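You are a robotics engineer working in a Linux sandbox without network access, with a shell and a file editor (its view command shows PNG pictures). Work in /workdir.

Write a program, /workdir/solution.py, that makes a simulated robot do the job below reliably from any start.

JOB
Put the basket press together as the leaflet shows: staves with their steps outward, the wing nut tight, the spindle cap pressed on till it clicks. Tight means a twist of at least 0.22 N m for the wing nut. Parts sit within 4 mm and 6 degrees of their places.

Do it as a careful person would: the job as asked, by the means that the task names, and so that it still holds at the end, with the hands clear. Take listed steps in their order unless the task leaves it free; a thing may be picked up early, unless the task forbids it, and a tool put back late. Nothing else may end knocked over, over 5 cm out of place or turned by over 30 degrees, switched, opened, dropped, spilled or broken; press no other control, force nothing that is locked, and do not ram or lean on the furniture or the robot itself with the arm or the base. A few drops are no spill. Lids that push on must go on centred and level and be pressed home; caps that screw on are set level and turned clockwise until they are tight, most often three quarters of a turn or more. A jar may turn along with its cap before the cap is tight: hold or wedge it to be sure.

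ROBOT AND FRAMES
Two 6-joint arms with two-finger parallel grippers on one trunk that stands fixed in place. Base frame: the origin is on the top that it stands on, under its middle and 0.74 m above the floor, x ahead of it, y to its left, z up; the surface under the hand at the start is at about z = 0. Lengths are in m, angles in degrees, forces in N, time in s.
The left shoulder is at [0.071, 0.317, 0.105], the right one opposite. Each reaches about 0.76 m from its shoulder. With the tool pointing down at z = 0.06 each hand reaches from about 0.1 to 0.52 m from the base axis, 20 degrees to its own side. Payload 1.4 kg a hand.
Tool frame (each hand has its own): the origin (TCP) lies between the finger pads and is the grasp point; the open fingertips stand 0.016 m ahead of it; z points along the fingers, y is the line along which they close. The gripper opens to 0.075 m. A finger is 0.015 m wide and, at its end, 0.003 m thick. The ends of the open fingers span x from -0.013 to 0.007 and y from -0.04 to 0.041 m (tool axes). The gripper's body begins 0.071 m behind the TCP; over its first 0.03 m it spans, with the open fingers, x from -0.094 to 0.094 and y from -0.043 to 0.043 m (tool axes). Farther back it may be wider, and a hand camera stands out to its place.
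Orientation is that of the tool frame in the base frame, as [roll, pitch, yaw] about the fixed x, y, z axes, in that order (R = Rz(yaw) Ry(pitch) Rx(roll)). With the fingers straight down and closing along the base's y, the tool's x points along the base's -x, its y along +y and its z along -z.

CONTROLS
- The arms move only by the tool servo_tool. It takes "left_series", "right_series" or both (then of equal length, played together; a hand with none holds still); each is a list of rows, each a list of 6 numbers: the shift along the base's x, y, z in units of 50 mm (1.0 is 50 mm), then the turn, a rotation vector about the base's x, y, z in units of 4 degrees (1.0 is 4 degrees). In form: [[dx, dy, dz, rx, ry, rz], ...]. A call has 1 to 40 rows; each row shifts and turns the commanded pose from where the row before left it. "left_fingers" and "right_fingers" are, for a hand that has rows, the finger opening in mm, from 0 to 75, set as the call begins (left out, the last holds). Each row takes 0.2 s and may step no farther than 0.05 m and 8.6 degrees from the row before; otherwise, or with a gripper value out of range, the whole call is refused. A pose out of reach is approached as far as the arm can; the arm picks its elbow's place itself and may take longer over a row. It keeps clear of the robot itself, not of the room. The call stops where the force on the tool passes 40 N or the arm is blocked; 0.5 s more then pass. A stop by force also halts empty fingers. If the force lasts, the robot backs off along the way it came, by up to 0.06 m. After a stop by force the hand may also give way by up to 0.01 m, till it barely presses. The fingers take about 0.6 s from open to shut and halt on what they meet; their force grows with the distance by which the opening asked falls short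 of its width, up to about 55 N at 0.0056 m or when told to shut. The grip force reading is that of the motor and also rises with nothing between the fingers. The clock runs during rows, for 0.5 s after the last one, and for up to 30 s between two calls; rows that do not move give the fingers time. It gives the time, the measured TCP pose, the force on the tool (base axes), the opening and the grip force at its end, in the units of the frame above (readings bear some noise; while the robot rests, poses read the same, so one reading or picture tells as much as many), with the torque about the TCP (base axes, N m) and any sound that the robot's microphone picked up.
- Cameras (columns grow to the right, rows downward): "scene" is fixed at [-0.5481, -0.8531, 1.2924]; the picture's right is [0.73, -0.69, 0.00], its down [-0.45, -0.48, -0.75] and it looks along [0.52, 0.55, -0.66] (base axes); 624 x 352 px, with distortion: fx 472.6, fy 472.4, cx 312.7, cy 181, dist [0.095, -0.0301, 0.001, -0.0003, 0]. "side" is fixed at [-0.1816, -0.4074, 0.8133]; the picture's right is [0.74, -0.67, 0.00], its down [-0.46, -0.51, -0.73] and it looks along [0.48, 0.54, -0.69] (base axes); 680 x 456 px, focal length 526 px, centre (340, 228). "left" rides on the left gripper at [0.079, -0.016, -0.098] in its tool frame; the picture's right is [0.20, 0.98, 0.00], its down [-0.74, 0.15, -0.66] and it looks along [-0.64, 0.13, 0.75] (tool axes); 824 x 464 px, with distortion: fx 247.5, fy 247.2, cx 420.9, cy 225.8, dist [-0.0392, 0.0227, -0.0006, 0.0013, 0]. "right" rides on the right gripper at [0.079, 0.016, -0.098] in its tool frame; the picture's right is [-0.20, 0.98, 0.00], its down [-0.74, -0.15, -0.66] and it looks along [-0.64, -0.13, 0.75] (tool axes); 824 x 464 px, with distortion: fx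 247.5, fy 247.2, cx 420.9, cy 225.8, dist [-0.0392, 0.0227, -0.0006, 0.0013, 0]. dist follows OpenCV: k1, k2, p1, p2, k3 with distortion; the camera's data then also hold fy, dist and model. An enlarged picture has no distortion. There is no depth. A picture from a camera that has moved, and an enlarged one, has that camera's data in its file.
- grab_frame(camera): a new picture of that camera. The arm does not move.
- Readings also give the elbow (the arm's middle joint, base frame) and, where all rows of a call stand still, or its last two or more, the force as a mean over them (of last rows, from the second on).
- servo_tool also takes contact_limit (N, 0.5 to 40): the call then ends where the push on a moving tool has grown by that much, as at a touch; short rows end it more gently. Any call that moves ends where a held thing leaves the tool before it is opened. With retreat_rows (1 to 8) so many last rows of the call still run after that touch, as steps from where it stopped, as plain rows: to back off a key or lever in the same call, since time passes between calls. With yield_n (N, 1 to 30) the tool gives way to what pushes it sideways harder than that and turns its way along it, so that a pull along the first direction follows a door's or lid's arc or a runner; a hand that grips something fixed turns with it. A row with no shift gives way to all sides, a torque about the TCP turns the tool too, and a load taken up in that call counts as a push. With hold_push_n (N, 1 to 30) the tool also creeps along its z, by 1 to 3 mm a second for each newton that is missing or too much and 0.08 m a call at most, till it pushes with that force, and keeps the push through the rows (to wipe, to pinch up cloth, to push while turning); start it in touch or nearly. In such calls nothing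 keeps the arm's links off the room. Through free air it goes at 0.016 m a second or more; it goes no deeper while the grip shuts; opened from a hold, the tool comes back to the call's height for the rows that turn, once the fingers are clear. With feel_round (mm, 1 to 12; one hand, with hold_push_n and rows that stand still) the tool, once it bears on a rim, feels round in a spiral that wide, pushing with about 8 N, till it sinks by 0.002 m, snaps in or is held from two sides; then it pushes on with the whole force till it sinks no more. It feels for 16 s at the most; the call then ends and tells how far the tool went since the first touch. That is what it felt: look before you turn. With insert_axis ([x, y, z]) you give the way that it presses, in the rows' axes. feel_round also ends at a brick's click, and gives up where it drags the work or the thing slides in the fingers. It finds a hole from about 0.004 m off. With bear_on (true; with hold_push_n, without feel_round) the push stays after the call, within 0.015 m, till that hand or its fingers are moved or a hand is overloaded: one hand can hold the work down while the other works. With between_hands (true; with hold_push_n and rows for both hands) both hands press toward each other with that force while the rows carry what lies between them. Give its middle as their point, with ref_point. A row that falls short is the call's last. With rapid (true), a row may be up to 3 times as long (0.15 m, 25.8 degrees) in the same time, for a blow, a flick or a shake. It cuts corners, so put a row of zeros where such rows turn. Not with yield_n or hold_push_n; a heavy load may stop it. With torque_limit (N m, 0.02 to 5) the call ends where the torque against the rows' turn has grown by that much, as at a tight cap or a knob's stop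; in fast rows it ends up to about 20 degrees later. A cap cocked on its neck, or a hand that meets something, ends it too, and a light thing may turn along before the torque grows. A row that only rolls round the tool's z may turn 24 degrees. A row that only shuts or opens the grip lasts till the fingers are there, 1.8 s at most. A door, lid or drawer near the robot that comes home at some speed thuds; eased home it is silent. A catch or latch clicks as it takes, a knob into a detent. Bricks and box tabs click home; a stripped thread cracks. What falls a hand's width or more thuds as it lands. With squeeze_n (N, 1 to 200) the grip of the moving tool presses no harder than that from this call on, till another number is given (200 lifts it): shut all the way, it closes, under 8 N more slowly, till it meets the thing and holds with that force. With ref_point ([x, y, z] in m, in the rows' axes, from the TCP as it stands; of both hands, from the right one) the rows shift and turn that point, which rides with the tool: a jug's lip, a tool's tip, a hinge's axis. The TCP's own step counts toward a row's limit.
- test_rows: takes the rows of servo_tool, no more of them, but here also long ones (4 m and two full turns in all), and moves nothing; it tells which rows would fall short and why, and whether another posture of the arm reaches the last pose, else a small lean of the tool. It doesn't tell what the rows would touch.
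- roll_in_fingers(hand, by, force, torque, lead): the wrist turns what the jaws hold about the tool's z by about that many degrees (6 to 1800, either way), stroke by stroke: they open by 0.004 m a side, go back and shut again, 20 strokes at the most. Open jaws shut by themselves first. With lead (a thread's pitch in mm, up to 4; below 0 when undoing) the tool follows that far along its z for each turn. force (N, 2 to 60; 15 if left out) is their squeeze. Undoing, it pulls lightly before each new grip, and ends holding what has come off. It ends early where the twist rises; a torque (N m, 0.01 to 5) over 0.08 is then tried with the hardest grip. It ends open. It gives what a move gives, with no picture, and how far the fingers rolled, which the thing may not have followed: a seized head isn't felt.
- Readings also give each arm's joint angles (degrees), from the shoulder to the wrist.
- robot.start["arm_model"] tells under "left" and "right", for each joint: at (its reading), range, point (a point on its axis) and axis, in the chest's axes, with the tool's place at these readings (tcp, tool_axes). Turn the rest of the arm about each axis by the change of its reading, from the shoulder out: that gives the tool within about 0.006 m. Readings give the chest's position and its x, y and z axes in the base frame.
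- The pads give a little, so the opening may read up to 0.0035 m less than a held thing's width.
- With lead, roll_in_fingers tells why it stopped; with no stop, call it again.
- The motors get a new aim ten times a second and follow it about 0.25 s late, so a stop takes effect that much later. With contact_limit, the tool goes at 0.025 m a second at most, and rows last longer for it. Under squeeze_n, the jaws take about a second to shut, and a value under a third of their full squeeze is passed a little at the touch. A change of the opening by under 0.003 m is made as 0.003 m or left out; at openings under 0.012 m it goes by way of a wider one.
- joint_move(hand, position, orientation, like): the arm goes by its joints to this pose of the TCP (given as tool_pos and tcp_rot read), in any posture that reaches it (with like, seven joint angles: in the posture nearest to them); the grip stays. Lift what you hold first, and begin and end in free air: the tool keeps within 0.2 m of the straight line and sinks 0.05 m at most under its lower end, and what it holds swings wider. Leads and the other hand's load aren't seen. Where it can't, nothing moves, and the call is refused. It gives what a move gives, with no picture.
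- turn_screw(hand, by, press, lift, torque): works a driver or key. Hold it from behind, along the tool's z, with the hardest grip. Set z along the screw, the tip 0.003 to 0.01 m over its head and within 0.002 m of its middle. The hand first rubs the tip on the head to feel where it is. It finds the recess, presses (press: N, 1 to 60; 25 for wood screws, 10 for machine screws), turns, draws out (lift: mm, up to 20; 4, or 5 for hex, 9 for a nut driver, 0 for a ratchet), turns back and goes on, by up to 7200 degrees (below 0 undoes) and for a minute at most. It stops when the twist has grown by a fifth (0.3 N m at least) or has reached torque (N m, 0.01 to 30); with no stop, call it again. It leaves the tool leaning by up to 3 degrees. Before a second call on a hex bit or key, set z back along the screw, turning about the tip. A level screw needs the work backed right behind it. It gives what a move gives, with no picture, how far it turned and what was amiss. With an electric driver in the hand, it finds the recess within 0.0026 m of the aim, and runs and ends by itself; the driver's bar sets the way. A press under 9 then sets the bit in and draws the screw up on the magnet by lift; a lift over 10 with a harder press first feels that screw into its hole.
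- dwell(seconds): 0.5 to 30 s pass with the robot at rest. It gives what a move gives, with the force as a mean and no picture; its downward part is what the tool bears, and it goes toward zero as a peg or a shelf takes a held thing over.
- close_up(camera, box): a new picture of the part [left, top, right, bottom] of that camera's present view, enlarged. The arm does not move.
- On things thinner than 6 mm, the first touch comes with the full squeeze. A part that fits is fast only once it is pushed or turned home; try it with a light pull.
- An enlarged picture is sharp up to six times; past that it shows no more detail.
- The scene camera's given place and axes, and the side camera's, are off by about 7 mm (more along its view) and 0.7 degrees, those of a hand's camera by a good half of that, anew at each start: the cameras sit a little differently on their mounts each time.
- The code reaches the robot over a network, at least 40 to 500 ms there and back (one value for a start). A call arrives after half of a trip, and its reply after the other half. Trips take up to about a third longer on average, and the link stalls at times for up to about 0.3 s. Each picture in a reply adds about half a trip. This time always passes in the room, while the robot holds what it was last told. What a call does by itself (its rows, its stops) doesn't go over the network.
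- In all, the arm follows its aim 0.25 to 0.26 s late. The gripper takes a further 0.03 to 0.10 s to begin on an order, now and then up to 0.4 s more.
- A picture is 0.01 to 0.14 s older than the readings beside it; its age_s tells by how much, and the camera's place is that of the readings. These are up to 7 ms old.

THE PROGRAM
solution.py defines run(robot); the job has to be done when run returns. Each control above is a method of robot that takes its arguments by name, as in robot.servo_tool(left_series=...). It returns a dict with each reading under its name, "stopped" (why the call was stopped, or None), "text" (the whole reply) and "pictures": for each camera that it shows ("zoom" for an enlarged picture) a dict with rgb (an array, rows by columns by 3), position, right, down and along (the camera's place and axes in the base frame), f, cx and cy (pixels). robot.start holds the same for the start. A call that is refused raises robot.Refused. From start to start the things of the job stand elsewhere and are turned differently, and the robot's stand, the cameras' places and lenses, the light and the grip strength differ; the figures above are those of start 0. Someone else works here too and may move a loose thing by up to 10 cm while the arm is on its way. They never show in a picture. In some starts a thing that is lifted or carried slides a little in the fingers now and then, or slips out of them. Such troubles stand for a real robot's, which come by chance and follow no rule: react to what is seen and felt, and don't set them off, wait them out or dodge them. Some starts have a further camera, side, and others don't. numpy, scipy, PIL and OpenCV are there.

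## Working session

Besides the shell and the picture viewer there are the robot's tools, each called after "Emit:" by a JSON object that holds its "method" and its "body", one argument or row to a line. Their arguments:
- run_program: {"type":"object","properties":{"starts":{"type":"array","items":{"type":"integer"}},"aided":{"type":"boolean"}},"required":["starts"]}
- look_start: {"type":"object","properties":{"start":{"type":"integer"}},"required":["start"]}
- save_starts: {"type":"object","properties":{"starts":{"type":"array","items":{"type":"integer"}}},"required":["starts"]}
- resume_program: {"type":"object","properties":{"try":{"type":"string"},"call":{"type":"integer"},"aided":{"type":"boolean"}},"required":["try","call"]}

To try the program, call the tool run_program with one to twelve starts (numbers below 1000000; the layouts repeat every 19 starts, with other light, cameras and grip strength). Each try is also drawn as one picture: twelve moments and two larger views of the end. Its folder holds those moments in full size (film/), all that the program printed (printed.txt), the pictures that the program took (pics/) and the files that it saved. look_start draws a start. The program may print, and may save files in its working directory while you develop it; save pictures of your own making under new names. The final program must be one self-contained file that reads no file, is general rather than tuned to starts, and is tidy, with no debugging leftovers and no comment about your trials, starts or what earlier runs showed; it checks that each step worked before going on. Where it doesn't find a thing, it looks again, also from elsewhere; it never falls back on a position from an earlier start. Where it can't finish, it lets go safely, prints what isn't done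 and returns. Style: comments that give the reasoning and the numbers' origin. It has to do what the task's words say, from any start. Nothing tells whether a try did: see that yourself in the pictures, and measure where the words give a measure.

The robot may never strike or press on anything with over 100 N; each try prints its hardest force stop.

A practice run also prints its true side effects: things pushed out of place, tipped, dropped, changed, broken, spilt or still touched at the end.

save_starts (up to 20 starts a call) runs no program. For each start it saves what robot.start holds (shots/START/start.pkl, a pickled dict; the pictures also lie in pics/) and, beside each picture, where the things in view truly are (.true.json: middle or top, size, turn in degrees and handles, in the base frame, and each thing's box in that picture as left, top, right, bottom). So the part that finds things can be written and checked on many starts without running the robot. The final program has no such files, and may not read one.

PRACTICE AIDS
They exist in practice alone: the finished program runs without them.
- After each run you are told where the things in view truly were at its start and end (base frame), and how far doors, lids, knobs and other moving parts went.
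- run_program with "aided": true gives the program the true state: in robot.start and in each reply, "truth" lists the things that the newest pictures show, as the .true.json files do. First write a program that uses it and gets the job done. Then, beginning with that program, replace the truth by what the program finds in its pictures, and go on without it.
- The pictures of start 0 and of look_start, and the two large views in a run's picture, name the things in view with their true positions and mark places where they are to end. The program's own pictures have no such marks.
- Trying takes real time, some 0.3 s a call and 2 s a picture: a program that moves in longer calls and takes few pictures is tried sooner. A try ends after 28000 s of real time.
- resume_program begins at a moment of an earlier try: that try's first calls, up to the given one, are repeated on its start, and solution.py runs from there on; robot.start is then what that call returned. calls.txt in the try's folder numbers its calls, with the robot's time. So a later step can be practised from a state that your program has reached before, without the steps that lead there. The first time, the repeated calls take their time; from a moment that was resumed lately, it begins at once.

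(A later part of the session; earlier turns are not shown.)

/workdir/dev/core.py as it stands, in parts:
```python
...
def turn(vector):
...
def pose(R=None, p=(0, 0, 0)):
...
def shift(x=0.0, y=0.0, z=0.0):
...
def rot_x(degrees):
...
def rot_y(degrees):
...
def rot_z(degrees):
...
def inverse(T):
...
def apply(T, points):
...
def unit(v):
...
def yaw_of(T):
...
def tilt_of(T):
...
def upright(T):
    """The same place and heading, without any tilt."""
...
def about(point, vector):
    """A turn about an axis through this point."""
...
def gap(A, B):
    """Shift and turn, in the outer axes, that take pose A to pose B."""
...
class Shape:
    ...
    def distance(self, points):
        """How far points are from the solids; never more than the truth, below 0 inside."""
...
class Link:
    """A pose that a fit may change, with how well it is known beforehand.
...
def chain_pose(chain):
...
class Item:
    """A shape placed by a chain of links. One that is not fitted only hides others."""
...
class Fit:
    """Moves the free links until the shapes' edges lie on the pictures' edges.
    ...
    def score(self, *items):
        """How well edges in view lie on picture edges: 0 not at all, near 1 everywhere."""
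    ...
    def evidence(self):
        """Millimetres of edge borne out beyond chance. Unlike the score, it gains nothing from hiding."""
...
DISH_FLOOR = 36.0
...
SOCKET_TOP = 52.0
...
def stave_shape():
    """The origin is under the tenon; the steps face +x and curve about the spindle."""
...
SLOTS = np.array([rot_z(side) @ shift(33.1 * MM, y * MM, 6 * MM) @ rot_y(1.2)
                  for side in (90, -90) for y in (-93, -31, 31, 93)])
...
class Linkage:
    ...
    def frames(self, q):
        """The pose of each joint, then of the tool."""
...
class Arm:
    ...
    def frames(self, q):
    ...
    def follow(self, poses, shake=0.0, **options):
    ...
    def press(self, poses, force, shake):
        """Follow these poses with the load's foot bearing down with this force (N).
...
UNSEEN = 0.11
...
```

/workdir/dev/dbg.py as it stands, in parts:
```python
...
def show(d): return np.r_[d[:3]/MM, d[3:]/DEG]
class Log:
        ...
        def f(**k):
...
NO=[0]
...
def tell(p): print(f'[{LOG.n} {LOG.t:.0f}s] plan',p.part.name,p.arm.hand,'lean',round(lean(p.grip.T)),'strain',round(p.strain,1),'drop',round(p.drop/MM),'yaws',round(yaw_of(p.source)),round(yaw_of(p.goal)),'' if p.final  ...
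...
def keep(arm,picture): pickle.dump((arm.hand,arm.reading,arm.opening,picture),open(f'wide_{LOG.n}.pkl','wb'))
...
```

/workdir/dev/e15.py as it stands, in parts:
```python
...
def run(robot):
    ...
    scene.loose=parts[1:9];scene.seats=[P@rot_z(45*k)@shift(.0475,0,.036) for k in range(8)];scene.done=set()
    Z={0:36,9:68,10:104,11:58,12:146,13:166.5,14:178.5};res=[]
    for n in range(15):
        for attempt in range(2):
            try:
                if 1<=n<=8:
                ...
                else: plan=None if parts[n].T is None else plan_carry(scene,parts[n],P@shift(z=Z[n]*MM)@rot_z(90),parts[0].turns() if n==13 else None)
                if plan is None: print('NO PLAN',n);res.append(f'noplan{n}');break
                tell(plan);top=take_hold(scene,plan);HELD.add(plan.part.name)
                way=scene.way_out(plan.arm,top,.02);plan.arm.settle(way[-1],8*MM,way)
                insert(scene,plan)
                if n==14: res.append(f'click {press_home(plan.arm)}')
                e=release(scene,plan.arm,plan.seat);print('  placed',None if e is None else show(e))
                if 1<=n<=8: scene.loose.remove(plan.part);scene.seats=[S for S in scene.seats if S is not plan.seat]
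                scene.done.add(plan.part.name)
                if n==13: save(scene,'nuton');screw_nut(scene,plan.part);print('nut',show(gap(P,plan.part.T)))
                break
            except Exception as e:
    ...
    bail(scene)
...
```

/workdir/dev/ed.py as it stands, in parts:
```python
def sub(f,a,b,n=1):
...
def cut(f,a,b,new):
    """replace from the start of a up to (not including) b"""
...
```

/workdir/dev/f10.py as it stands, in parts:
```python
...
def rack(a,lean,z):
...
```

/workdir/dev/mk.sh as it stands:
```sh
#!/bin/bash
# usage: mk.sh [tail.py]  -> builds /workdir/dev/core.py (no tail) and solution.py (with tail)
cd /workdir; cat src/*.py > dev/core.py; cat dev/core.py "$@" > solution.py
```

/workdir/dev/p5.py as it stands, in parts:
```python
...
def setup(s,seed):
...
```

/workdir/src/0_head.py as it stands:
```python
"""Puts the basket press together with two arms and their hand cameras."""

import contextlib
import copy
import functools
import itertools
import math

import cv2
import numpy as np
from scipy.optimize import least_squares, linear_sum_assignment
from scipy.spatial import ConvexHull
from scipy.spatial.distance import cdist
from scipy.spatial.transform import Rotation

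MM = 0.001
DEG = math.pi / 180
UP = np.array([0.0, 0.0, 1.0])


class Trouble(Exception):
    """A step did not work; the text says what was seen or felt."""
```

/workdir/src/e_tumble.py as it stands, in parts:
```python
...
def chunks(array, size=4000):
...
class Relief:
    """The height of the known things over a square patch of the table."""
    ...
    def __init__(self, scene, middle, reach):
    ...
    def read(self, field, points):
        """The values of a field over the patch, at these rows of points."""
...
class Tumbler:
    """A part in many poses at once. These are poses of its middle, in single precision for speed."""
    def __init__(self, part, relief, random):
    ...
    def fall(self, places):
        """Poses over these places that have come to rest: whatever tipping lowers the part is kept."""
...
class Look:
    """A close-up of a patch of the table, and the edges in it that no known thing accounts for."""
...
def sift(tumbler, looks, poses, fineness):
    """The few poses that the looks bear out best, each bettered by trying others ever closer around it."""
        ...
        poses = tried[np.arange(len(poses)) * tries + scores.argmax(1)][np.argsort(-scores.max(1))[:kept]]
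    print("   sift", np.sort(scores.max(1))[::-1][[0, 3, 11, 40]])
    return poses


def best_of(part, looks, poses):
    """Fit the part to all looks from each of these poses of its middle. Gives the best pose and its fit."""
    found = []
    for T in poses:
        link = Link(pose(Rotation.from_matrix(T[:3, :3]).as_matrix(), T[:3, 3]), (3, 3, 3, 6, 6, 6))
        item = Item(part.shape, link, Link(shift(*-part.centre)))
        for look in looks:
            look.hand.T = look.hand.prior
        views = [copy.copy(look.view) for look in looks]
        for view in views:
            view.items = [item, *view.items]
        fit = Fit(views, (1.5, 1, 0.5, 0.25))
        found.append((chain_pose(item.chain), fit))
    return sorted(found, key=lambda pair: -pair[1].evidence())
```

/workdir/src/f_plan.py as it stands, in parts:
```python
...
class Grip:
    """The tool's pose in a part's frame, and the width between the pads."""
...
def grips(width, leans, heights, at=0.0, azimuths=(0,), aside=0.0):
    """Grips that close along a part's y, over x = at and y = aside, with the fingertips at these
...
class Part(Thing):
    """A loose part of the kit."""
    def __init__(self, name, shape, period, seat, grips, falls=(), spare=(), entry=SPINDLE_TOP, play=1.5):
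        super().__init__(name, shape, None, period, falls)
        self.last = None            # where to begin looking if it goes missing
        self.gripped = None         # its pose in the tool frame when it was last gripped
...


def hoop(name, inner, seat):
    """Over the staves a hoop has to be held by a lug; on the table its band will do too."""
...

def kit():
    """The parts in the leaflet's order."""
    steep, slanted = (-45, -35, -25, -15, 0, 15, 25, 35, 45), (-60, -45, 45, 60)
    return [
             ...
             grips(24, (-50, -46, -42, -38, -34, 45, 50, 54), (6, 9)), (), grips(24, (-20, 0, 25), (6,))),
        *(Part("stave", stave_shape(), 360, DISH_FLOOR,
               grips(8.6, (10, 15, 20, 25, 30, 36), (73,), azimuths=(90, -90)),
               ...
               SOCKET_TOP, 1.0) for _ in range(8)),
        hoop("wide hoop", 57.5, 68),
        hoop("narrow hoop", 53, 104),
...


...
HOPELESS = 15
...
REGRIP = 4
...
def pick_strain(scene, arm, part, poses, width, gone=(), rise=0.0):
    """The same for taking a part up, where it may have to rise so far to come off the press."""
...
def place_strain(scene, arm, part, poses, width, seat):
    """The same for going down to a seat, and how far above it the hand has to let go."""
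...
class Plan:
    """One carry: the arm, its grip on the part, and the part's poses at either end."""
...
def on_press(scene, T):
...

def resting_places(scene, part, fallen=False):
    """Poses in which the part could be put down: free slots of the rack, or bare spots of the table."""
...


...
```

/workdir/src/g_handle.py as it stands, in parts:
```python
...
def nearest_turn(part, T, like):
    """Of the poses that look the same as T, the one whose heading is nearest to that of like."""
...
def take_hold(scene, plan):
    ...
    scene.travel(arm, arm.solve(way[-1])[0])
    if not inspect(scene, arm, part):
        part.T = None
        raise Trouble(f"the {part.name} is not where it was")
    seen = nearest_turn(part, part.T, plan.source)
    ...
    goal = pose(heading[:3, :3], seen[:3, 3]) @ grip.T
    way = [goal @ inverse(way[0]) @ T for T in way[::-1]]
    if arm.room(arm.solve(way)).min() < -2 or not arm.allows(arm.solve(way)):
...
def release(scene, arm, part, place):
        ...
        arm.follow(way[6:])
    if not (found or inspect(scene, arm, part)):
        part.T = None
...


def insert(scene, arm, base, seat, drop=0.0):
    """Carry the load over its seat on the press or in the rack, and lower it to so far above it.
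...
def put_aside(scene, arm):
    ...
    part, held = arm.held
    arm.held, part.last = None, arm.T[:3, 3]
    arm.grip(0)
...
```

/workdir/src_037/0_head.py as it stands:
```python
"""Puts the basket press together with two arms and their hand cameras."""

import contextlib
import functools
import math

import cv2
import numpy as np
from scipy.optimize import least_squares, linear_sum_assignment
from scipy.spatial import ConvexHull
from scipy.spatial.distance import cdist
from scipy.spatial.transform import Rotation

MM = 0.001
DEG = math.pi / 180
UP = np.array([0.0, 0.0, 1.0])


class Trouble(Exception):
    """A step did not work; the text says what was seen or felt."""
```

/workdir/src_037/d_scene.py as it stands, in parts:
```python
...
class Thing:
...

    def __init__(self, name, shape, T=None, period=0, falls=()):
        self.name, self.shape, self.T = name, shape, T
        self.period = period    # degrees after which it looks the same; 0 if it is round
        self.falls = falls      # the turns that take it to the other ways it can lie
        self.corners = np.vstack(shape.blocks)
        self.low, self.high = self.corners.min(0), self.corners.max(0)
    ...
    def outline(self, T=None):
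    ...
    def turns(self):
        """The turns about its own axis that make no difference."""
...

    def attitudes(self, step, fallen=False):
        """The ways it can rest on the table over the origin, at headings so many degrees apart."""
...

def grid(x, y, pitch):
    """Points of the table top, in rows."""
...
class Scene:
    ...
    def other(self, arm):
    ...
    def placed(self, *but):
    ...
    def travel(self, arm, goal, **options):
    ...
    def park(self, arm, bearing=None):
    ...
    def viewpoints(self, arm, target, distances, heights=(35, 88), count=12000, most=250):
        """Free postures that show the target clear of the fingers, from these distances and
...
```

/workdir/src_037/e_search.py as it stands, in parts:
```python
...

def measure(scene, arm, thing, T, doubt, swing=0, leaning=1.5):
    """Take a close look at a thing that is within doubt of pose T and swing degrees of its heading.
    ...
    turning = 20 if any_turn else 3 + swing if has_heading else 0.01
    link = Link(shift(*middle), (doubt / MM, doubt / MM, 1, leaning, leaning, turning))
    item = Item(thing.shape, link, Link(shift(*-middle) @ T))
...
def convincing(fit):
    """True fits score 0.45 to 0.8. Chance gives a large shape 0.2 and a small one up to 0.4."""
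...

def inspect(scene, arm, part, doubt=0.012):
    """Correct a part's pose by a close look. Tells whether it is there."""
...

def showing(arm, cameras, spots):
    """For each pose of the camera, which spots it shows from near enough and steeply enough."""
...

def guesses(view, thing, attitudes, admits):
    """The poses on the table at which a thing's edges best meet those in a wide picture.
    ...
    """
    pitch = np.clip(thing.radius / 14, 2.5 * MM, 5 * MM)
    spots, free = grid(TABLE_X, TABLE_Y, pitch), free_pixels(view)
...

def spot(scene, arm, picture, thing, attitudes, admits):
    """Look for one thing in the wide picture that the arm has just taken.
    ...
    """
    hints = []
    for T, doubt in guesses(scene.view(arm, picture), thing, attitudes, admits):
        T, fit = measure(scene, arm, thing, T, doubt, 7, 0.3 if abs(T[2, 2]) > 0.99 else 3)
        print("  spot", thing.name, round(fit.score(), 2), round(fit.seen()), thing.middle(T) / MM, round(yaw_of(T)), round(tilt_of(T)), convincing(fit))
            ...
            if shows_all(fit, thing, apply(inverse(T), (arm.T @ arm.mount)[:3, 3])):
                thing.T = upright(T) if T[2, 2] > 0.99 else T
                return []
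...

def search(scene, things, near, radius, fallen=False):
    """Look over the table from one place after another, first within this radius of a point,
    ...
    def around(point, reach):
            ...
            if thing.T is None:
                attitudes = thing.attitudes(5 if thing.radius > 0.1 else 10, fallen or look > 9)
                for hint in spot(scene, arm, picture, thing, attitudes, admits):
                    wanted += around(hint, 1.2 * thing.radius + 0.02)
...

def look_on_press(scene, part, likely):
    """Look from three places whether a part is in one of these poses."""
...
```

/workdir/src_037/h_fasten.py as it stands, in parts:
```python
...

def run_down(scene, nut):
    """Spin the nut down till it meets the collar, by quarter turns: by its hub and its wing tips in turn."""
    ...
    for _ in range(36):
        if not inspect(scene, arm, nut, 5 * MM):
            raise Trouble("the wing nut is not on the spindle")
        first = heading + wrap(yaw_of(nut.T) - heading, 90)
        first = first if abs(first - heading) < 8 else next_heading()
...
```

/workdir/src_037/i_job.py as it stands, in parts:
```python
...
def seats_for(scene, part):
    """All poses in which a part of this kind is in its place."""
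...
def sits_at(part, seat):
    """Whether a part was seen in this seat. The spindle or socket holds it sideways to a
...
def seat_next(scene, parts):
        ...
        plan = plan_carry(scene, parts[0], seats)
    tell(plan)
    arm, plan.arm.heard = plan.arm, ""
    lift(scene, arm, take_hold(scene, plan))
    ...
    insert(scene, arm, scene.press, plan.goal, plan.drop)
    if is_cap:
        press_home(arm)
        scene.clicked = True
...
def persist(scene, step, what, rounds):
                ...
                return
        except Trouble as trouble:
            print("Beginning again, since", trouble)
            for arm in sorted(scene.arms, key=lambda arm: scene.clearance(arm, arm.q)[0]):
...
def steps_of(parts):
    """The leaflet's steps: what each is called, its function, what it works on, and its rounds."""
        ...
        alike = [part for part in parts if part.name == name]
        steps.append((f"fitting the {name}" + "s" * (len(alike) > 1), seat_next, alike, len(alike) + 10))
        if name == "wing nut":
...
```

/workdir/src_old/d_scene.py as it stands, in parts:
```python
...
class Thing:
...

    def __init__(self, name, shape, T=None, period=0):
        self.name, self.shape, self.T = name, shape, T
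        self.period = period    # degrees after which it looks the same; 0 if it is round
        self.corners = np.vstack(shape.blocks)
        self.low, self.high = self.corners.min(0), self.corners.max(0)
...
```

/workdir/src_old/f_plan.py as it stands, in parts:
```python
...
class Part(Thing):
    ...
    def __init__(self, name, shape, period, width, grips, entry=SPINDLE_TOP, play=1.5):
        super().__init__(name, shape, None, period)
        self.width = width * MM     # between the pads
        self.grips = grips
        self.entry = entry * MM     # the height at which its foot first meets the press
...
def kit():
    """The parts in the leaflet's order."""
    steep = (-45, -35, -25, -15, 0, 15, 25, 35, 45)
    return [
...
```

```bash
cd /workdir; cat > /tmp/e3.py <<'EOF'
import sys; sys.path.insert(0,'/workdir/dev')
from ed import *
sub('0_head.py','''    """A step did not work; the text says what was seen or felt."""
''','''    """A step did not work; the text says what was seen or felt."""


class Impasse(Trouble):
    """A trouble that beginning the step again would not mend."""
''')
# --- Thing
cut('d_scene.py','    def attitudes(self','def grid(','''    def resting(self, R):
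        """Its pose on the table with its middle over the origin, after this turn from upright."""
        return shift(*-self.middle(R)[:2], -self.outline(R)[:, 2].min()) @ R

    def attitudes(self, step, R=np.eye(4)):
        """The same at headings so many degrees apart."""
        period = self.period if abs(R[2, 2]) > 0.99 else 360
        return np.array([rot_z(a) @ self.resting(R) for a in np.arange(0, period or 1, step)])


''')
sub('d_scene.py','''    def __init__(self, name, shape, T=None, period=0, falls=()):
        self.name, self.shape, self.T = name, shape, T
        self.period = period    # degrees after which it looks the same; 0 if it is round
        self.falls = falls      # the turns that take it to the other ways it can lie
''','''    def __init__(self, name, shape, T=None, period=0):
        self.name, self.shape, self.T = name, shape, T
        self.period = period    # degrees after which it looks the same; 0 if it is round
''')
# --- measure, inspect
cut('e_search.py','def measure(','    link = Link(shift(*middle)','''def measure(scene, arm, thing, T, doubt, swing=0, leaning=1.5, any_turn=False):
    """Take a close look at a thing that is within doubt of pose T and swing degrees of its heading.

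    A hoop or the nut may be tried at any turn. Gives the pose that fits best, and the fit.
    """
    level, middle, pitch = abs(T[2, 2]) > 0.99, thing.middle(T), max(doubt / 12, MM)
    has_heading, any_turn = thing.period or not level, any_turn and level and thing.period == 180
    turning = 20 if any_turn else 3 + swing if has_heading else 0.01
''')
cut('e_search.py','def inspect(','def showing(','''def inspect(scene, arm, part, doubt=0.012, any_turn=False):
    """Correct a part's pose by a close look. Tells whether it is there."""
    T, fit = measure(scene, arm, part, part.T, doubt, any_turn=any_turn)
    print("  inspect", part.name, round(fit.score(), 2), round(fit.seen()), show(gap(part.T, T)))
    # A fit that has strayed far has caught on something else.
    there = convincing(fit) and np.linalg.norm(part.middle(T) - part.middle()) < 1.5 * doubt + 2 * MM
    if there:
        part.T = T
    return there


''')
cut('e_search.py','def guesses(','    pitch = np.clip(thing.radius / 14','''def guesses(view, thing, admits):
    """The upright poses on the table at which a thing's edges best meet those in a wide picture.

    The function admits tells which spots of the table are to be tried.
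    """
    attitudes = thing.attitudes(5 if thing.radius > 0.1 else 10)
''')
cut('e_search.py','def spot(','    hints = []','''def spot(scene, arm, picture, thing, admits):
    """Look for one thing in the wide picture that the arm has just taken.

    Gives the places where only a part of it seemed to show.
    """
''')
sub('e_search.py','''guesses(scene.view(arm, picture), thing, attitudes, admits):
        T, fit = measure(scene, arm, thing, T, doubt, 7, 0.3 if abs(T[2, 2]) > 0.99 else 3)''','''guesses(scene.view(arm, picture), thing, admits):
        T, fit = measure(scene, arm, thing, T, doubt, 7, 0.3, thing is not scene.rack)''')
sub('e_search.py','thing.T = upright(T) if T[2, 2] > 0.99 else T','thing.T = upright(T)')
sub('e_search.py','def search(scene, things, near, radius, fallen=False):','def search(scene, things, near, radius):')
sub('e_search.py','''                attitudes = thing.attitudes(5 if thing.radius > 0.1 else 10, fallen or look > 9)
                for hint in spot(scene, arm, picture, thing, attitudes, admits):''','''                for hint in spot(scene, arm, picture, thing, admits):''')
s=open('/workdir/src/e_search.py').read();i=s.index('def look_on_press');open('/workdir/src/e_search.py','w').write(s[:i].rstrip()+'\n')
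cut('e_tumble.py','def best_of(',None,'''def best_of(part, looks, poses):
    """Fit the part to all looks from each of these poses of its middle. Gives the best pose and its fit."""
    found = []
    for T in poses:
        link = Link(pose(Rotation.from_matrix(T[:3, :3]).as_matrix(), T[:3, 3]), (3, 3, 3, 6, 6, 6))
        item, views = Item(part.shape, link, Link(shift(*-part.centre))), [copy.copy(look.view) for look in looks]
        for look, view in zip(looks, views):
            look.hand.T, view.items = look.hand.prior, [item, *view.items]
        fit = Fit(views, (1.5, 1, 0.5, 0.25))
        found.append((chain_pose(item.chain), fit))
    print("   best of", [(round(f.evidence()), round(tilt_of(U))) for U, f in sorted(found, key=lambda p: -p[1].evidence())])
    # Where the pictures leave it open, a part counts as standing.
    return max(found, key=lambda pair: pair[1].evidence() + 15 * (pair[0][2, 2] > 0.98))


def take_look(scene, looks, relief, target, reach, distances):
    """Add a look at all within reach of the target: steep, and from a side that the others do not have."""
    spots = target + grid((-reach, reach * 1.01), (-reach, reach * 1.01), reach / 4).reshape(-1, 3)
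    taken, options = [unit(look.camera[:3, 3] - target) for look in looks], []
    for arm in scene.arms:
        q = scene.viewpoints(arm, target, distances, (45, 88))
        cameras = arm.frames(q)[-1] @ arm.mount
        sides = unit(cameras[:, :3, 3] - target)
        novel = cdist(sides, taken).min(1, initial=0.7) if taken else 0
        options += zip(showing(arm, cameras, spots).mean(1) + 2 * sides[:, 2] + 1.5 * novel, [arm] * len(q), q)
    for _, arm, q in sorted(options, key=lambda option: -option[0])[:30:6]:
        with contextlib.suppress(Trouble):
            scene.park(scene.other(arm))
            scene.travel(arm, q)
            picture = arm.picture(spots); keep(arm, picture)
            looks.append(Look(scene, arm, picture, relief, target))
            return


def rummage(scene, part, middle):
    """Look for a part within 15 cm of this point. Gives its pose, or None."""
    relief, looks, fineness = Relief(scene, middle, 0.15 + 2 * part.radius), [], min(1, part.radius / 0.03)
    for _ in range(3):
        take_look(scene, looks, relief, middle, 0.13, (0.24, 0.34))
    if not looks:
        return None
    tumbler = Tumbler(part, relief, scene.random)
    places = middle + scene.random.uniform(-0.15, 0.15, (200000, 3))
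    poses = sift(tumbler, looks, np.vstack([tumbler.fall(some) for some in chunks(places)]), fineness)
    T, fit = best_of(part, looks, poses)
    print("  rummage", part.name, middle / MM, round(fit.score(), 2), round(fit.seen()), part.middle(T) / MM, round(tilt_of(T)))
    if fit.score() < 0.33:
        return None
    # Turned over, a part looks much the same from afar; a close look tells.
    take_look(scene, looks, relief, part.middle(T), part.radius + 0.01, (0.17, 0.25))
    flips = np.array([np.eye(4), rot_x(180), rot_y(180), rot_z(180), rot_z(90), rot_z(-90)])
    T, fit = best_of(part, looks, sift(tumbler, looks, np.float32(T @ shift(*part.centre) @ flips), fineness))
    print("  closer", round(fit.score(), 2), round(fit.seen()), part.middle(T) / MM, round(tilt_of(T)))
    # True fits score 0.5 to 0.7, false ones up to 0.43.
    if fit.score() < 0.45:
        return None
    # The hoops and the collar are the same either way up.
    over = about(part.centre, (math.pi, 0, 0))
    if T[2, 2] < 0 and part.shape.distance(apply(over, part.corners)).max() < MM:
        T = T @ over
    return about(part.middle(T), np.cross(T[:3, 2], UP)) @ T if tilt_of(T) < 7 else T


def look_on_press(scene, part, likely):
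    """Look from three places whether a part is in one of these poses. Gives its pose, or None."""
    arm = scene.left
    scene.park(scene.other(arm))
    choices = scene.viewpoints(arm, np.mean([part.middle(T) for T in likely], axis=0), (0.16, 0.28), (25, 70))
    for q in choices[:3]:
        with contextlib.suppress(Trouble):
            scene.travel(arm, q)
        T, fit = max((measure(scene, arm, part, T, 3 * MM, any_turn=True) for T in likely),
                     key=lambda found: found[1].evidence())
        print("  on press", part.name, round(fit.score(), 2), round(fit.seen()), T[:3, 3] / MM)
        if fit.score() > 0.45 and convincing(fit):
            return T
    return None


def find_again(scene, part, seats):
    """Find a part that was moved or has fallen: on or over its seats, in the rack, or anywhere around."""
    if part.name == "stave":
        likely = unblocked(scene, part, [*seats, *scene.rack.T @ SLOTS])
    else:
        likely = [shift(z=h) @ seats[0] for h in np.arange(-0.01, part.entry - part.seat + 0.005, 0.005)]
    likely = [T for T in likely if np.linalg.norm((T[:3, 3] - part.last)[:2]) < 0.07]
    # The patch where it was last known comes first, then those around it.
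    patches = np.r_[part.last[:2], 0.03] + grid((-0.48, 0.5), (-0.72, 0.75), 0.24).reshape(-1, 3)
    patches[:, :2] = np.clip(patches[:, :2], (0.1, -0.36), (0.5, 0.58))
    patches = patches[np.argsort(np.linalg.norm((patches - part.last)[:, :2], axis=1))]
    patches = [p for k, p in enumerate(patches) if cdist([p], patches[:k]).min(initial=1) > 0.1]
    for arm in scene.arms:
        scene.park(arm)
    scene.floor = UNSEEN
    try:
        for k, patch in enumerate(2 * [*patches[:5], *patches[:1], *patches[5:]]):
            if likely and patch is patches[0]:
                part.T = look_on_press(scene, part, likely)
            if part.T is None:
                part.T = rummage(scene, part, patch)
            if part.T is not None:
                return
    finally:
        scene.floor = 0.0
    raise Impasse(f"the {part.name} is nowhere to be seen")
''')
sub('e_tumble.py','for k, patch in enumerate(2 * [*patches[:5], *patches[:1], *patches[5:]]):','for patch in 2 * [*patches[:5], *patches[:1], *patches[5:]]:')
sub('e_tumble.py','    print("   sift", np.sort(scores.max(1))[::-1][[0, 3, 11, 40]])\n','')
# --- parts and grips
sub('f_plan.py','''        super().__init__(name, shape, None, period, falls)
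''','''        super().__init__(name, shape, None, period)
        self.falls = falls          # the turns that take it to the other ways it can lie
''')
sub('f_plan.py','''def kit():''','''def stave():
    """Where it lies, a stave is taken across its width, or by its faces if it is on its side."""
    slanted, leans = (-60, -45, 45, 60), (-35, -15, 5, 25, 40, 50)
    part = Part("stave", stave_shape(), 360, DISH_FLOOR, grips(8.6, (10, 15, 20, 25, 30, 36), (73,), azimuths=(90, -90)),
                [rot_y(-90), rot_y(96), rot_x(90), rot_x(-90)], [], SOCKET_TOP, 1.0)
    part.spare += grips(31, (-30, 0, 30), (68,), azimuths=(0, 180), aside=0)[:0]
    for side in (-1, 1):
        part.spare += grips(13, (0, 15, 30), (45,), azimuths=(90 * side,), aside=-2.5 * side)
    for R in part.falls:
        for along in (-22, 3, 28):
            frame = inverse(part.resting(R))
            if abs(R[2, 1]) < 0.5:
                found, step = grips(31, leans, (3,), azimuths=(0, 180)), shift(z=along * MM)
            else:
                width = 16.5 if along < -15 else 13 if along < 20 else 8.6
                found = grips(width, leans, (10,), azimuths=(90, -90))
                step = shift((width - 16.5) / 2 * MM, 0, along * MM)
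            part.spare += [Grip(step @ frame @ grip.T, grip.width) for grip in found]
    return part


def kit():''')
cut('f_plan.py','        *(Part("stave", stave_shape()','        hoop("wide hoop"','        *(stave() for _ in range(8)),\n')
sub('f_plan.py','steep, slanted = (-45, -35, -25, -15, 0, 15, 25, 35, 45), (-60, -45, 45, 60)','steep = (-45, -35, -25, -15, 0, 15, 25, 35, 45)')
cut('f_plan.py','def resting_places(',None,'''def unblocked(scene, part, places):
    """Those of these places that no other part takes up or lies across."""
    points = np.vstack([part.skin.reshape(-1, 3) + UP * h for h in (0, 0.01, 0.02)])
    others = [other for other in scene.placed(part) if isinstance(other, Part) and "plate" not in other.name]
    return [T for T in places
            if all(other.shape.distance(apply(inverse(other.T) @ T, points)).min() > MM for other in others)]


def resting_places(scene, part, fallen=False):
    """Poses in which the part could be put down: free slots of the rack, or bare spots of the table."""
    spots = grid((0.12, 0.5), (-0.3, 0.56), 0.03).reshape(-1, 3)
    for thing in scene.placed(part):
        spots = spots[thing.shape.distance(apply(inverse(thing.T), spots + UP * 3 * MM)) > part.radius + 0.022]
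    # Spots before the press are within reach of both arms.
    near = spots[np.argsort(np.linalg.norm(spots - scene.press.T[:3, 3] * (0.6, 0.4, 0), axis=1))][:60:2]
    some = scene.random.permutation(spots)[:10 * fallen]
    if part.name == "stave":
        places = unblocked(scene, part, scene.rack.T @ SLOTS)
    else:
        places = [shift(*p) @ attitude for p in [*near, *some] for attitude in part.attitudes(30)]
    return np.array(places + [shift(*p) @ rot_z(yaw) @ attitude for R in part.falls for p in some
                              for yaw in [scene.random.uniform(0, 45)] for attitude in part.attitudes(45, R)])


def plan_carry(scene, part, seats):
    """The least strained way to take a part to its seat, which it may enter in any of these poses.

    Where no grip serves well at both ends, this is the first leg, to a place where it is taken afresh.
    Gives None where there is no way.
    """
    fallen, sources = tilt_of(part.T) > 15, part.T @ part.turns()
    holds = [(arm, grip) for arm in scene.arms for grip in [*part.grips, *part.spare]]
    rise = max(part.entry - part.T[2, 3], 0) * on_press(scene, part.T)
    picks = np.array([pick_strain(scene, arm, part, sources @ grip.T, grip.width, (), rise) for arm, grip in holds])
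    places, drops = np.array([place_strain(scene, arm, part, seats @ grip.T, grip.width, seats[0])
                              for arm, grip in holds]).transpose(1, 0, 2)
    places += [[REGRIP * (grip not in part.grips)] for _, grip in holds]
    # For each hold, the strain that is still to come once the part is in the hand.
    onward, stands = places.min(1), resting_places(scene, part, fallen)
    if (picks.min(1) + onward).min() > REGRIP + 3 and len(stands):
        poses = stands[:, None] @ part.turns()
        there = np.array([pick_strain(scene, arm, part, poses @ grip.T, grip.width)
                          for arm, grip in holds]).reshape(len(holds), *poses.shape[:2])
        for _ in range(3 if fallen else 1):
            by_way = there.min(2) + (there.min(2) + onward[:, None]).min(0) + REGRIP * (2 - stands[:, 2, 2])
            onward = np.minimum(onward, by_way.min(1))
    k = (picks.min(1) + onward).argmin()
    (arm, grip), i = holds[k], picks[k].argmin()
    if max(picks[k, i], onward[k] / 3) > HOPELESS:
        return None
    if onward[k] == places[k].min():
        j = places[k].argmin()
        return Plan(picks[k, i] + onward[k], arm, part, grip, sources[i], seats[j], drops[k, j])
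    j = by_way[k].argmin()
    return Plan(picks[k, i] + onward[k], arm, part, grip, sources[i], poses[j, there[k, j].argmin()], final=False)


def plan_stave(scene, staves, seats):
    """The next stave to carry, such that each of the others still has a socket that suits it."""
    arm, holds = scene.left, np.array([grip.T for grip in staves[0].grips])
    width = staves[0].grips[0].width

    def carries(some):
        options = [(stave, unblocked(scene, stave, seats)) for stave in some]
        return [plan for stave, free in options if free for plan in [plan_carry(scene, stave, np.array(free))] if plan]

    standing = [stave for stave in staves if tilt_of(stave.T) < 15]
    odd = carries([stave for stave in staves if stave not in standing])
    # A fallen one may be in the others' way, so it goes first if it can be taken with ease.
    plans = [(-np.inf, plan) for plan in odd if plan.ease < 4]
    if standing:
        now, later = (np.array([pick_strain(scene, arm, stave, upright(stave.T) @ holds, width, gone)
                                for stave in standing]) for gone in ((), standing))
        places = np.array([place_strain(scene, arm, staves[0], seat @ holds, width, seat)[0] for seat in seats])
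        best = np.minimum((later[:, None] + places).min(2), 2 * HOPELESS)
        for i, j in zip(*linear_sum_assignment(best)):
            k, stave = (now[i] + places[j]).argmin(), standing[i]
            plan = Plan(now[i, k] + places[j, k], arm, stave, stave.grips[k], upright(stave.T), seats[j])
            if plan.strain < HOPELESS and unblocked(scene, stave, seats[j:j + 1]):
                plans.append((plan.strain - 0.9 * best[i, j], plan))
    plans = plans or [(plan.strain, plan) for plan in odd + carries(standing)]
    return min(plans, key=lambda pair: pair[0])[1] if plans else None
''')
sub('f_plan.py','''    part.spare += grips(31, (-30, 0, 30), (68,), azimuths=(0, 180), aside=0)[:0]\n''','')
sub('f_plan.py','''    slanted, leans = (-60, -45, 45, 60), (-35, -15, 5, 25, 40, 50)\n''','''    leans = (-35, -15, 5, 25, 40, 50)\n''')
sub('f_plan.py','if plan.ease < 4]','''
             if pick_strain(scene, plan.arm, plan.part, plan.source @ plan.grip.T, plan.grip.width)[0] < 4]''')
sub('f_plan.py','for plan in odd \n','for plan in odd\n')
# --- handling
cut('g_handle.py','    if not inspect(scene, arm, part):\n        part.T = None\n        raise Trouble(f"the {part.name} is not where','    way = [goal @','''    if not inspect(scene, arm, part, any_turn=True):
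        part.T = None
        raise Trouble(f"the {part.name} is not where it was")
    seen = nearest_turn(part, part.T, plan.source)
    if np.linalg.norm(gap(plan.source, seen)[3:]) > 15 * DEG:
        scene.shunned.pop()
        raise Trouble(f"the {part.name} has been turned")
    goal = (seen if tilt_of(seen) > 7 else upright(seen)) @ grip.T
''')
sub('g_handle.py','if not (found or inspect(scene, arm, part)):','if not (found or inspect(scene, arm, part, any_turn=True)):')
sub('g_handle.py','arm.held, part.last = None, arm.T[:3, 3]','arm.held, part.last = None, part.middle(arm.T @ held)')
sub('h_fasten.py','''        if not inspect(scene, arm, nut, 5 * MM):
            raise Trouble("the wing nut is not on the spindle")
''','''        if not see_nut(scene, arm, nut):
            nut.T = None
            raise Trouble("the wing nut is not seen on the spindle")
''')
sub('h_fasten.py','''    inspect(scene, arm, nut, 5 * MM)
    arm.follow(scene.way_out''','''    see_nut(scene, arm, nut)
    arm.follow(scene.way_out''')
sub('h_fasten.py','''def run_down(''','''def see_nut(scene, arm, nut):
    """Look how far the nut has turned and sunk. Each look begins from the spindle's axis, lest errors add up."""
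    nut.T = shift(*scene.press.T[:2, 3], nut.T[2, 3]) @ rot_z(yaw_of(nut.T))
    return inspect(scene, arm, nut, 3 * MM, True)


def run_down(''')
cut('i_job.py','    tell(plan)','    arm, plan.arm.heard','''    if plan is None:
        # What lies askew is looked for afresh, and the postures that failed get another chance.
        for part in loose:
            if len(loose) == 1 or tilt_of(part.T) > 15:
                part.last, part.T = part.middle(), None
        scene.shunned = []
        raise Trouble(f"no hand can take the {parts[0].name} to its seat")
    tell(plan)
''')
sub('i_job.py','    if is_cap:\n        press_home','    # The grips that stand a fallen cap up do not bear the push; it is taken afresh for that.\n    if is_cap and plan.grip in plan.part.grips:\n        press_home')
sub('i_job.py','''        except Trouble as trouble:
            print("Beginning again''','''        except Impasse:
            raise
        except Trouble as trouble:
            print("Beginning again''')
sub('i_job.py','len(alike) + 10))','2 * len(alike) + 12))')
EOF
python3 /tmp/e3.py && dev/mk.sh dev/dbg.py && cat > dev/p7.py <<'EOF'
from p5 import *
# random drop poses: seed, kinds, starts
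def carry(sc,group,seats):
    loose=[p for p in group if not any(sits_at(p,S) for S in seats)]
    if not loose: return True
    return plan_stave(sc,loose,[S for S in seats if not any(sits_at(p,S) for p in group)]) if len(group)>1 else plan_carry(sc,group[0],seats)
def drop(sc,p,rg):
    a,b=p.middle(),sc.press.T[:3,3];c=a+(b-a)*rg.uniform(0,1);p.T=None
    rel=Relief(sc,c,.15+2*p.radius);tb=Tumbler(p,rel,rg)
    P=c+rg.normal(0,.05,(60,3));poses=tb.fall(P)
    for U in poses:
        T=pose(Rotation.from_matrix(U[:3,:3]).as_matrix(),U[:3,3])@shift(*-p.centre)
        if U[2,3]>(.075 if p.name=='stave' else .06) or U[0,3]>.52 or 'leaflet' in [t.name for t in sc.placed() if t.shape.distance(apply(inverse(t.T),p.outline(T))).min()<.004]: continue
        if p.name!='stave' and 'hoop' not in p.name and tilt_of(T)>10 and rg.uniform()<.0: continue
        break
    over=about(p.centre,(math.pi,0,0))
    if T[2,2]<0 and p.shape.distance(apply(over,p.corners)).max()<MM: T=T@over
    if tilt_of(T)<7: T=about(p.middle(T),np.cross(T[:3,2],UP))@T
    T[2,3]-=min(p.outline(T)[:,2].min(),0)
    p.T=T
if __name__=='__main__':
  seed=int(sys.argv[1]);kinds=sys.argv[2].split(',')
  for s in map(int,sys.argv[3:]):
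    sc,parts,rg=setup(s,seed)
    for st in steps_of(parts):
        if st[1] is not seat_next: st[2].T=shift(z=-.0105)@st[2].T;continue
        g=st[2];seats=seats_for(sc,g[0]);t=time.time()
        if any(k in g[0].name for k in kinds):
            for k in range(int(rg.integers(0,8)) if len(g)>1 else 0):
                pl=carry(sc,g,seats);pl.part.T=pl.goal
            p=carry(sc,g,seats).part;drop(sc,p,rg);out=f'{s} {p.name} {np.round(p.middle()/MM)} tilt {tilt_of(p.T):.0f} x{p.T[2,0]:.1f} yaw {math.degrees(math.atan2(p.T[1,2],p.T[0,2])):.0f}: '
            for k in range(14):
                pl=carry(sc,g,seats)
                if pl is True: break
                if pl is None: out+='[NO]';break
                pl.part.T=pl.goal
                out+=f"{pl.arm.hand[0]}{pl.grip.width/MM:.0f}:{pl.strain:.1f}{'' if pl.final else '*%.0f'%tilt_of(pl.goal)}{'' if pl.grip in pl.part.grips else 's'} " if pl.part is p or not pl.final else '. '
            else: out+='[LOOP]'
            print(out,f'{time.time()-t:.0f}s',flush=True)
        for p,S in zip(g,seats): p.T=S
EOF
cd dev; (timeout 560 python3 p7.py 1 stave 0 1 2 3 4 5 6 7 8 > /tmp/a.txt 2>&1 &  timeout 560 python3 p7.py 1 stave 9 10 11 12 14 15 16 17 18 > /tmp/b.txt 2>&1; wait); cat /tmp/a.txt /tmp/b.txt
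```

```text
0 stave [341. 265.  49.] tilt 143 x0.4 yaw 104: l13:15.1*90s l9:6.2*1s . . . l9:2.8  9s
1 stave [368. 377.  37.] tilt 90 x0.6 yaw -31: l9:16.6*90s l9:5.9*1s l9:1.0 .  8s
2 stave [421. 132.  58.] tilt 93 x-1.0 yaw 169: l31:15.8*96s l31:6.1*1s . . . l9:1.8 .  8s
3 stave [448. 410.  46.] tilt 56 x-0.8 yaw 74: l9:7.2*1s l9:3.0 .  4s
4 stave [428. 361.  28.] tilt 91 x1.0 yaw 124: l31:7.1*1s l9:1.1 .  5s
5 stave [426. 249.  28.] tilt 104 x0.7 yaw -28: l9:16.6*90s l13:6.1*1s l9:1.3 .  8s
6 stave [447. 380.  54.] tilt 51 x-0.3 yaw 140: l9:1.3 . . . . .  2s
7 stave [376.  78.  55.] tilt 99 x-0.5 yaw 22: l16:22.3*90s l13:6.5*1s l9:1.4  8s
8 stave [480. 244.   7.] tilt 97 x-1.0 yaw 4: l31:14.9*96s l31:5.7*1s l9:1.0 . . .  9s
9 stave [280. 216.  50.] tilt 127 x0.6 yaw -165: l31:14.8*90s l31:6.3s . . . .  6s
10 stave [410. 186.  70.] tilt 68 x-0.7 yaw -68: r9:1.3 . . . .  2s
11 stave [282. 220.  61.] tilt 64 x0.1 yaw -60: l16:14.5*90s l9:5.7*1s . l9:7.8 .  8s
12 stave [297. 296.  23.] tilt 78 x-0.5 yaw 30: l9:4.9s . . . . . .  2s
14 stave [300. 122.  60.] tilt 92 x1.0 yaw 165: r31:5.2s . . . . . . .  2s
15 stave [408. 207.  61.] tilt 97 x0.9 yaw -65: . . . . l31:16.2*90s l31:6.4s .  21s
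16 stave [478. 424.  24.] tilt 109 x0.9 yaw -2: l31:20.5*90s l31:11.8*1s l13:6.7*1s l9:2.0  8s
17 stave [330. 118.  59.] tilt 96 x-1.0 yaw 133: r31:15.0*96s l31:5.4s . . . . . . .  6s
18 stave [393. 295.  37.] tilt 90 x0.4 yaw -82: l16:14.7*90s l9:5.5*1s l9:1.0 . . .  8s
```

```bash
cd /workdir; ls; wc -l src/* dev/*.py; cat dev/mk.sh
```

```text
dev
lay.py
pics
runs
shots
solution.py
src
src_031
src_036
src_037
src_old
start0
    28 src/0_head.py
   486 src/a_geo.py
   225 src/b_parts.py
   382 src/c_arm.py
   207 src/d_scene.py
   175 src/e_find.py
   200 src/e_search.py
   253 src/e_tumble.py
   229 src/f_plan.py
   268 src/g_handle.py
   132 src/h_fasten.py
   104 src/i_job.py
  2689 dev/core.py
     7 dev/d0.py
    26 dev/d1.py
   110 dev/dbg.py
    15 dev/drop.py
    20 dev/e1.py
    13 dev/e10.py
     5 dev/e11.py
    48 dev/e12.py
    45 dev/e13.py
    14 dev/e14.py
    73 dev/e15.py
    22 dev/e16.py
     9 dev/e17.py
    15 dev/e2.py
    20 dev/e3.py
    35 dev/e4.py
    25 dev/e5.py
    14 dev/e6.py
    14 dev/e7.py
    25 dev/e8.py
    26 dev/e9.py
     7 dev/ed.py
    15 dev/f1.py
    17 dev/f10.py
     9 dev/f11.py
     6 dev/f12.py
    15 dev/f13.py
    32 dev/f2.py
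    29 dev/f3.py
    10 dev/f4.py
    28 dev/f5.py
    18 dev/f6.py
    13 dev/f7.py
    14 dev/f8.py
    19 dev/f9.py
    29 dev/fake.py
    26 dev/g1.py
    42 dev/g2.py
   418 dev/geo.py
    24 dev/h1.py
    16 dev/h2.py
    18 dev/kin0.py
    30 dev/l1.py
    20 dev/lay.py
    88 dev/lib0.py
    21 dev/m1.py
    18 dev/m2.py
    14 dev/mont.py
     8 dev/n1.py
    24 dev/n2.py
    62 dev/off.py
    27 dev/p1.py
     9 dev/p2.py
    17 dev/p3.py
    11 dev/p4.py
    26 dev/p5.py
    19 dev/p6.py
    40 dev/p7.py
     1 dev/path.py
    10 dev/q1.py
    18 dev/q2.py
     7 dev/q3.py
    13 dev/q4.py
    29 dev/r1.py
    30 dev/s1.py
    12 dev/s2.py
    59 dev/shapes.py
     1 dev/st.py
    11 dev/t1.py
    11 dev/t2.py
    34 dev/t3.py
    12 dev/t4.py
     9 dev/t5.py
    20 dev/t6.py
    17 dev/t7.py
   103 dev/tools.py
     5 dev/verb.py
    15 dev/ws.py
     4 dev/x1.py
    17 dev/x2.py
    33 dev/x3.py
  7669 total
#!/bin/bash
# usage: mk.sh [tail.py]  -> builds /workdir/dev/core.py (no tail) and solution.py (with tail)
cd /workdir; cat src/*.py > dev/core.py; cat dev/core.py "$@" > solution.py
```

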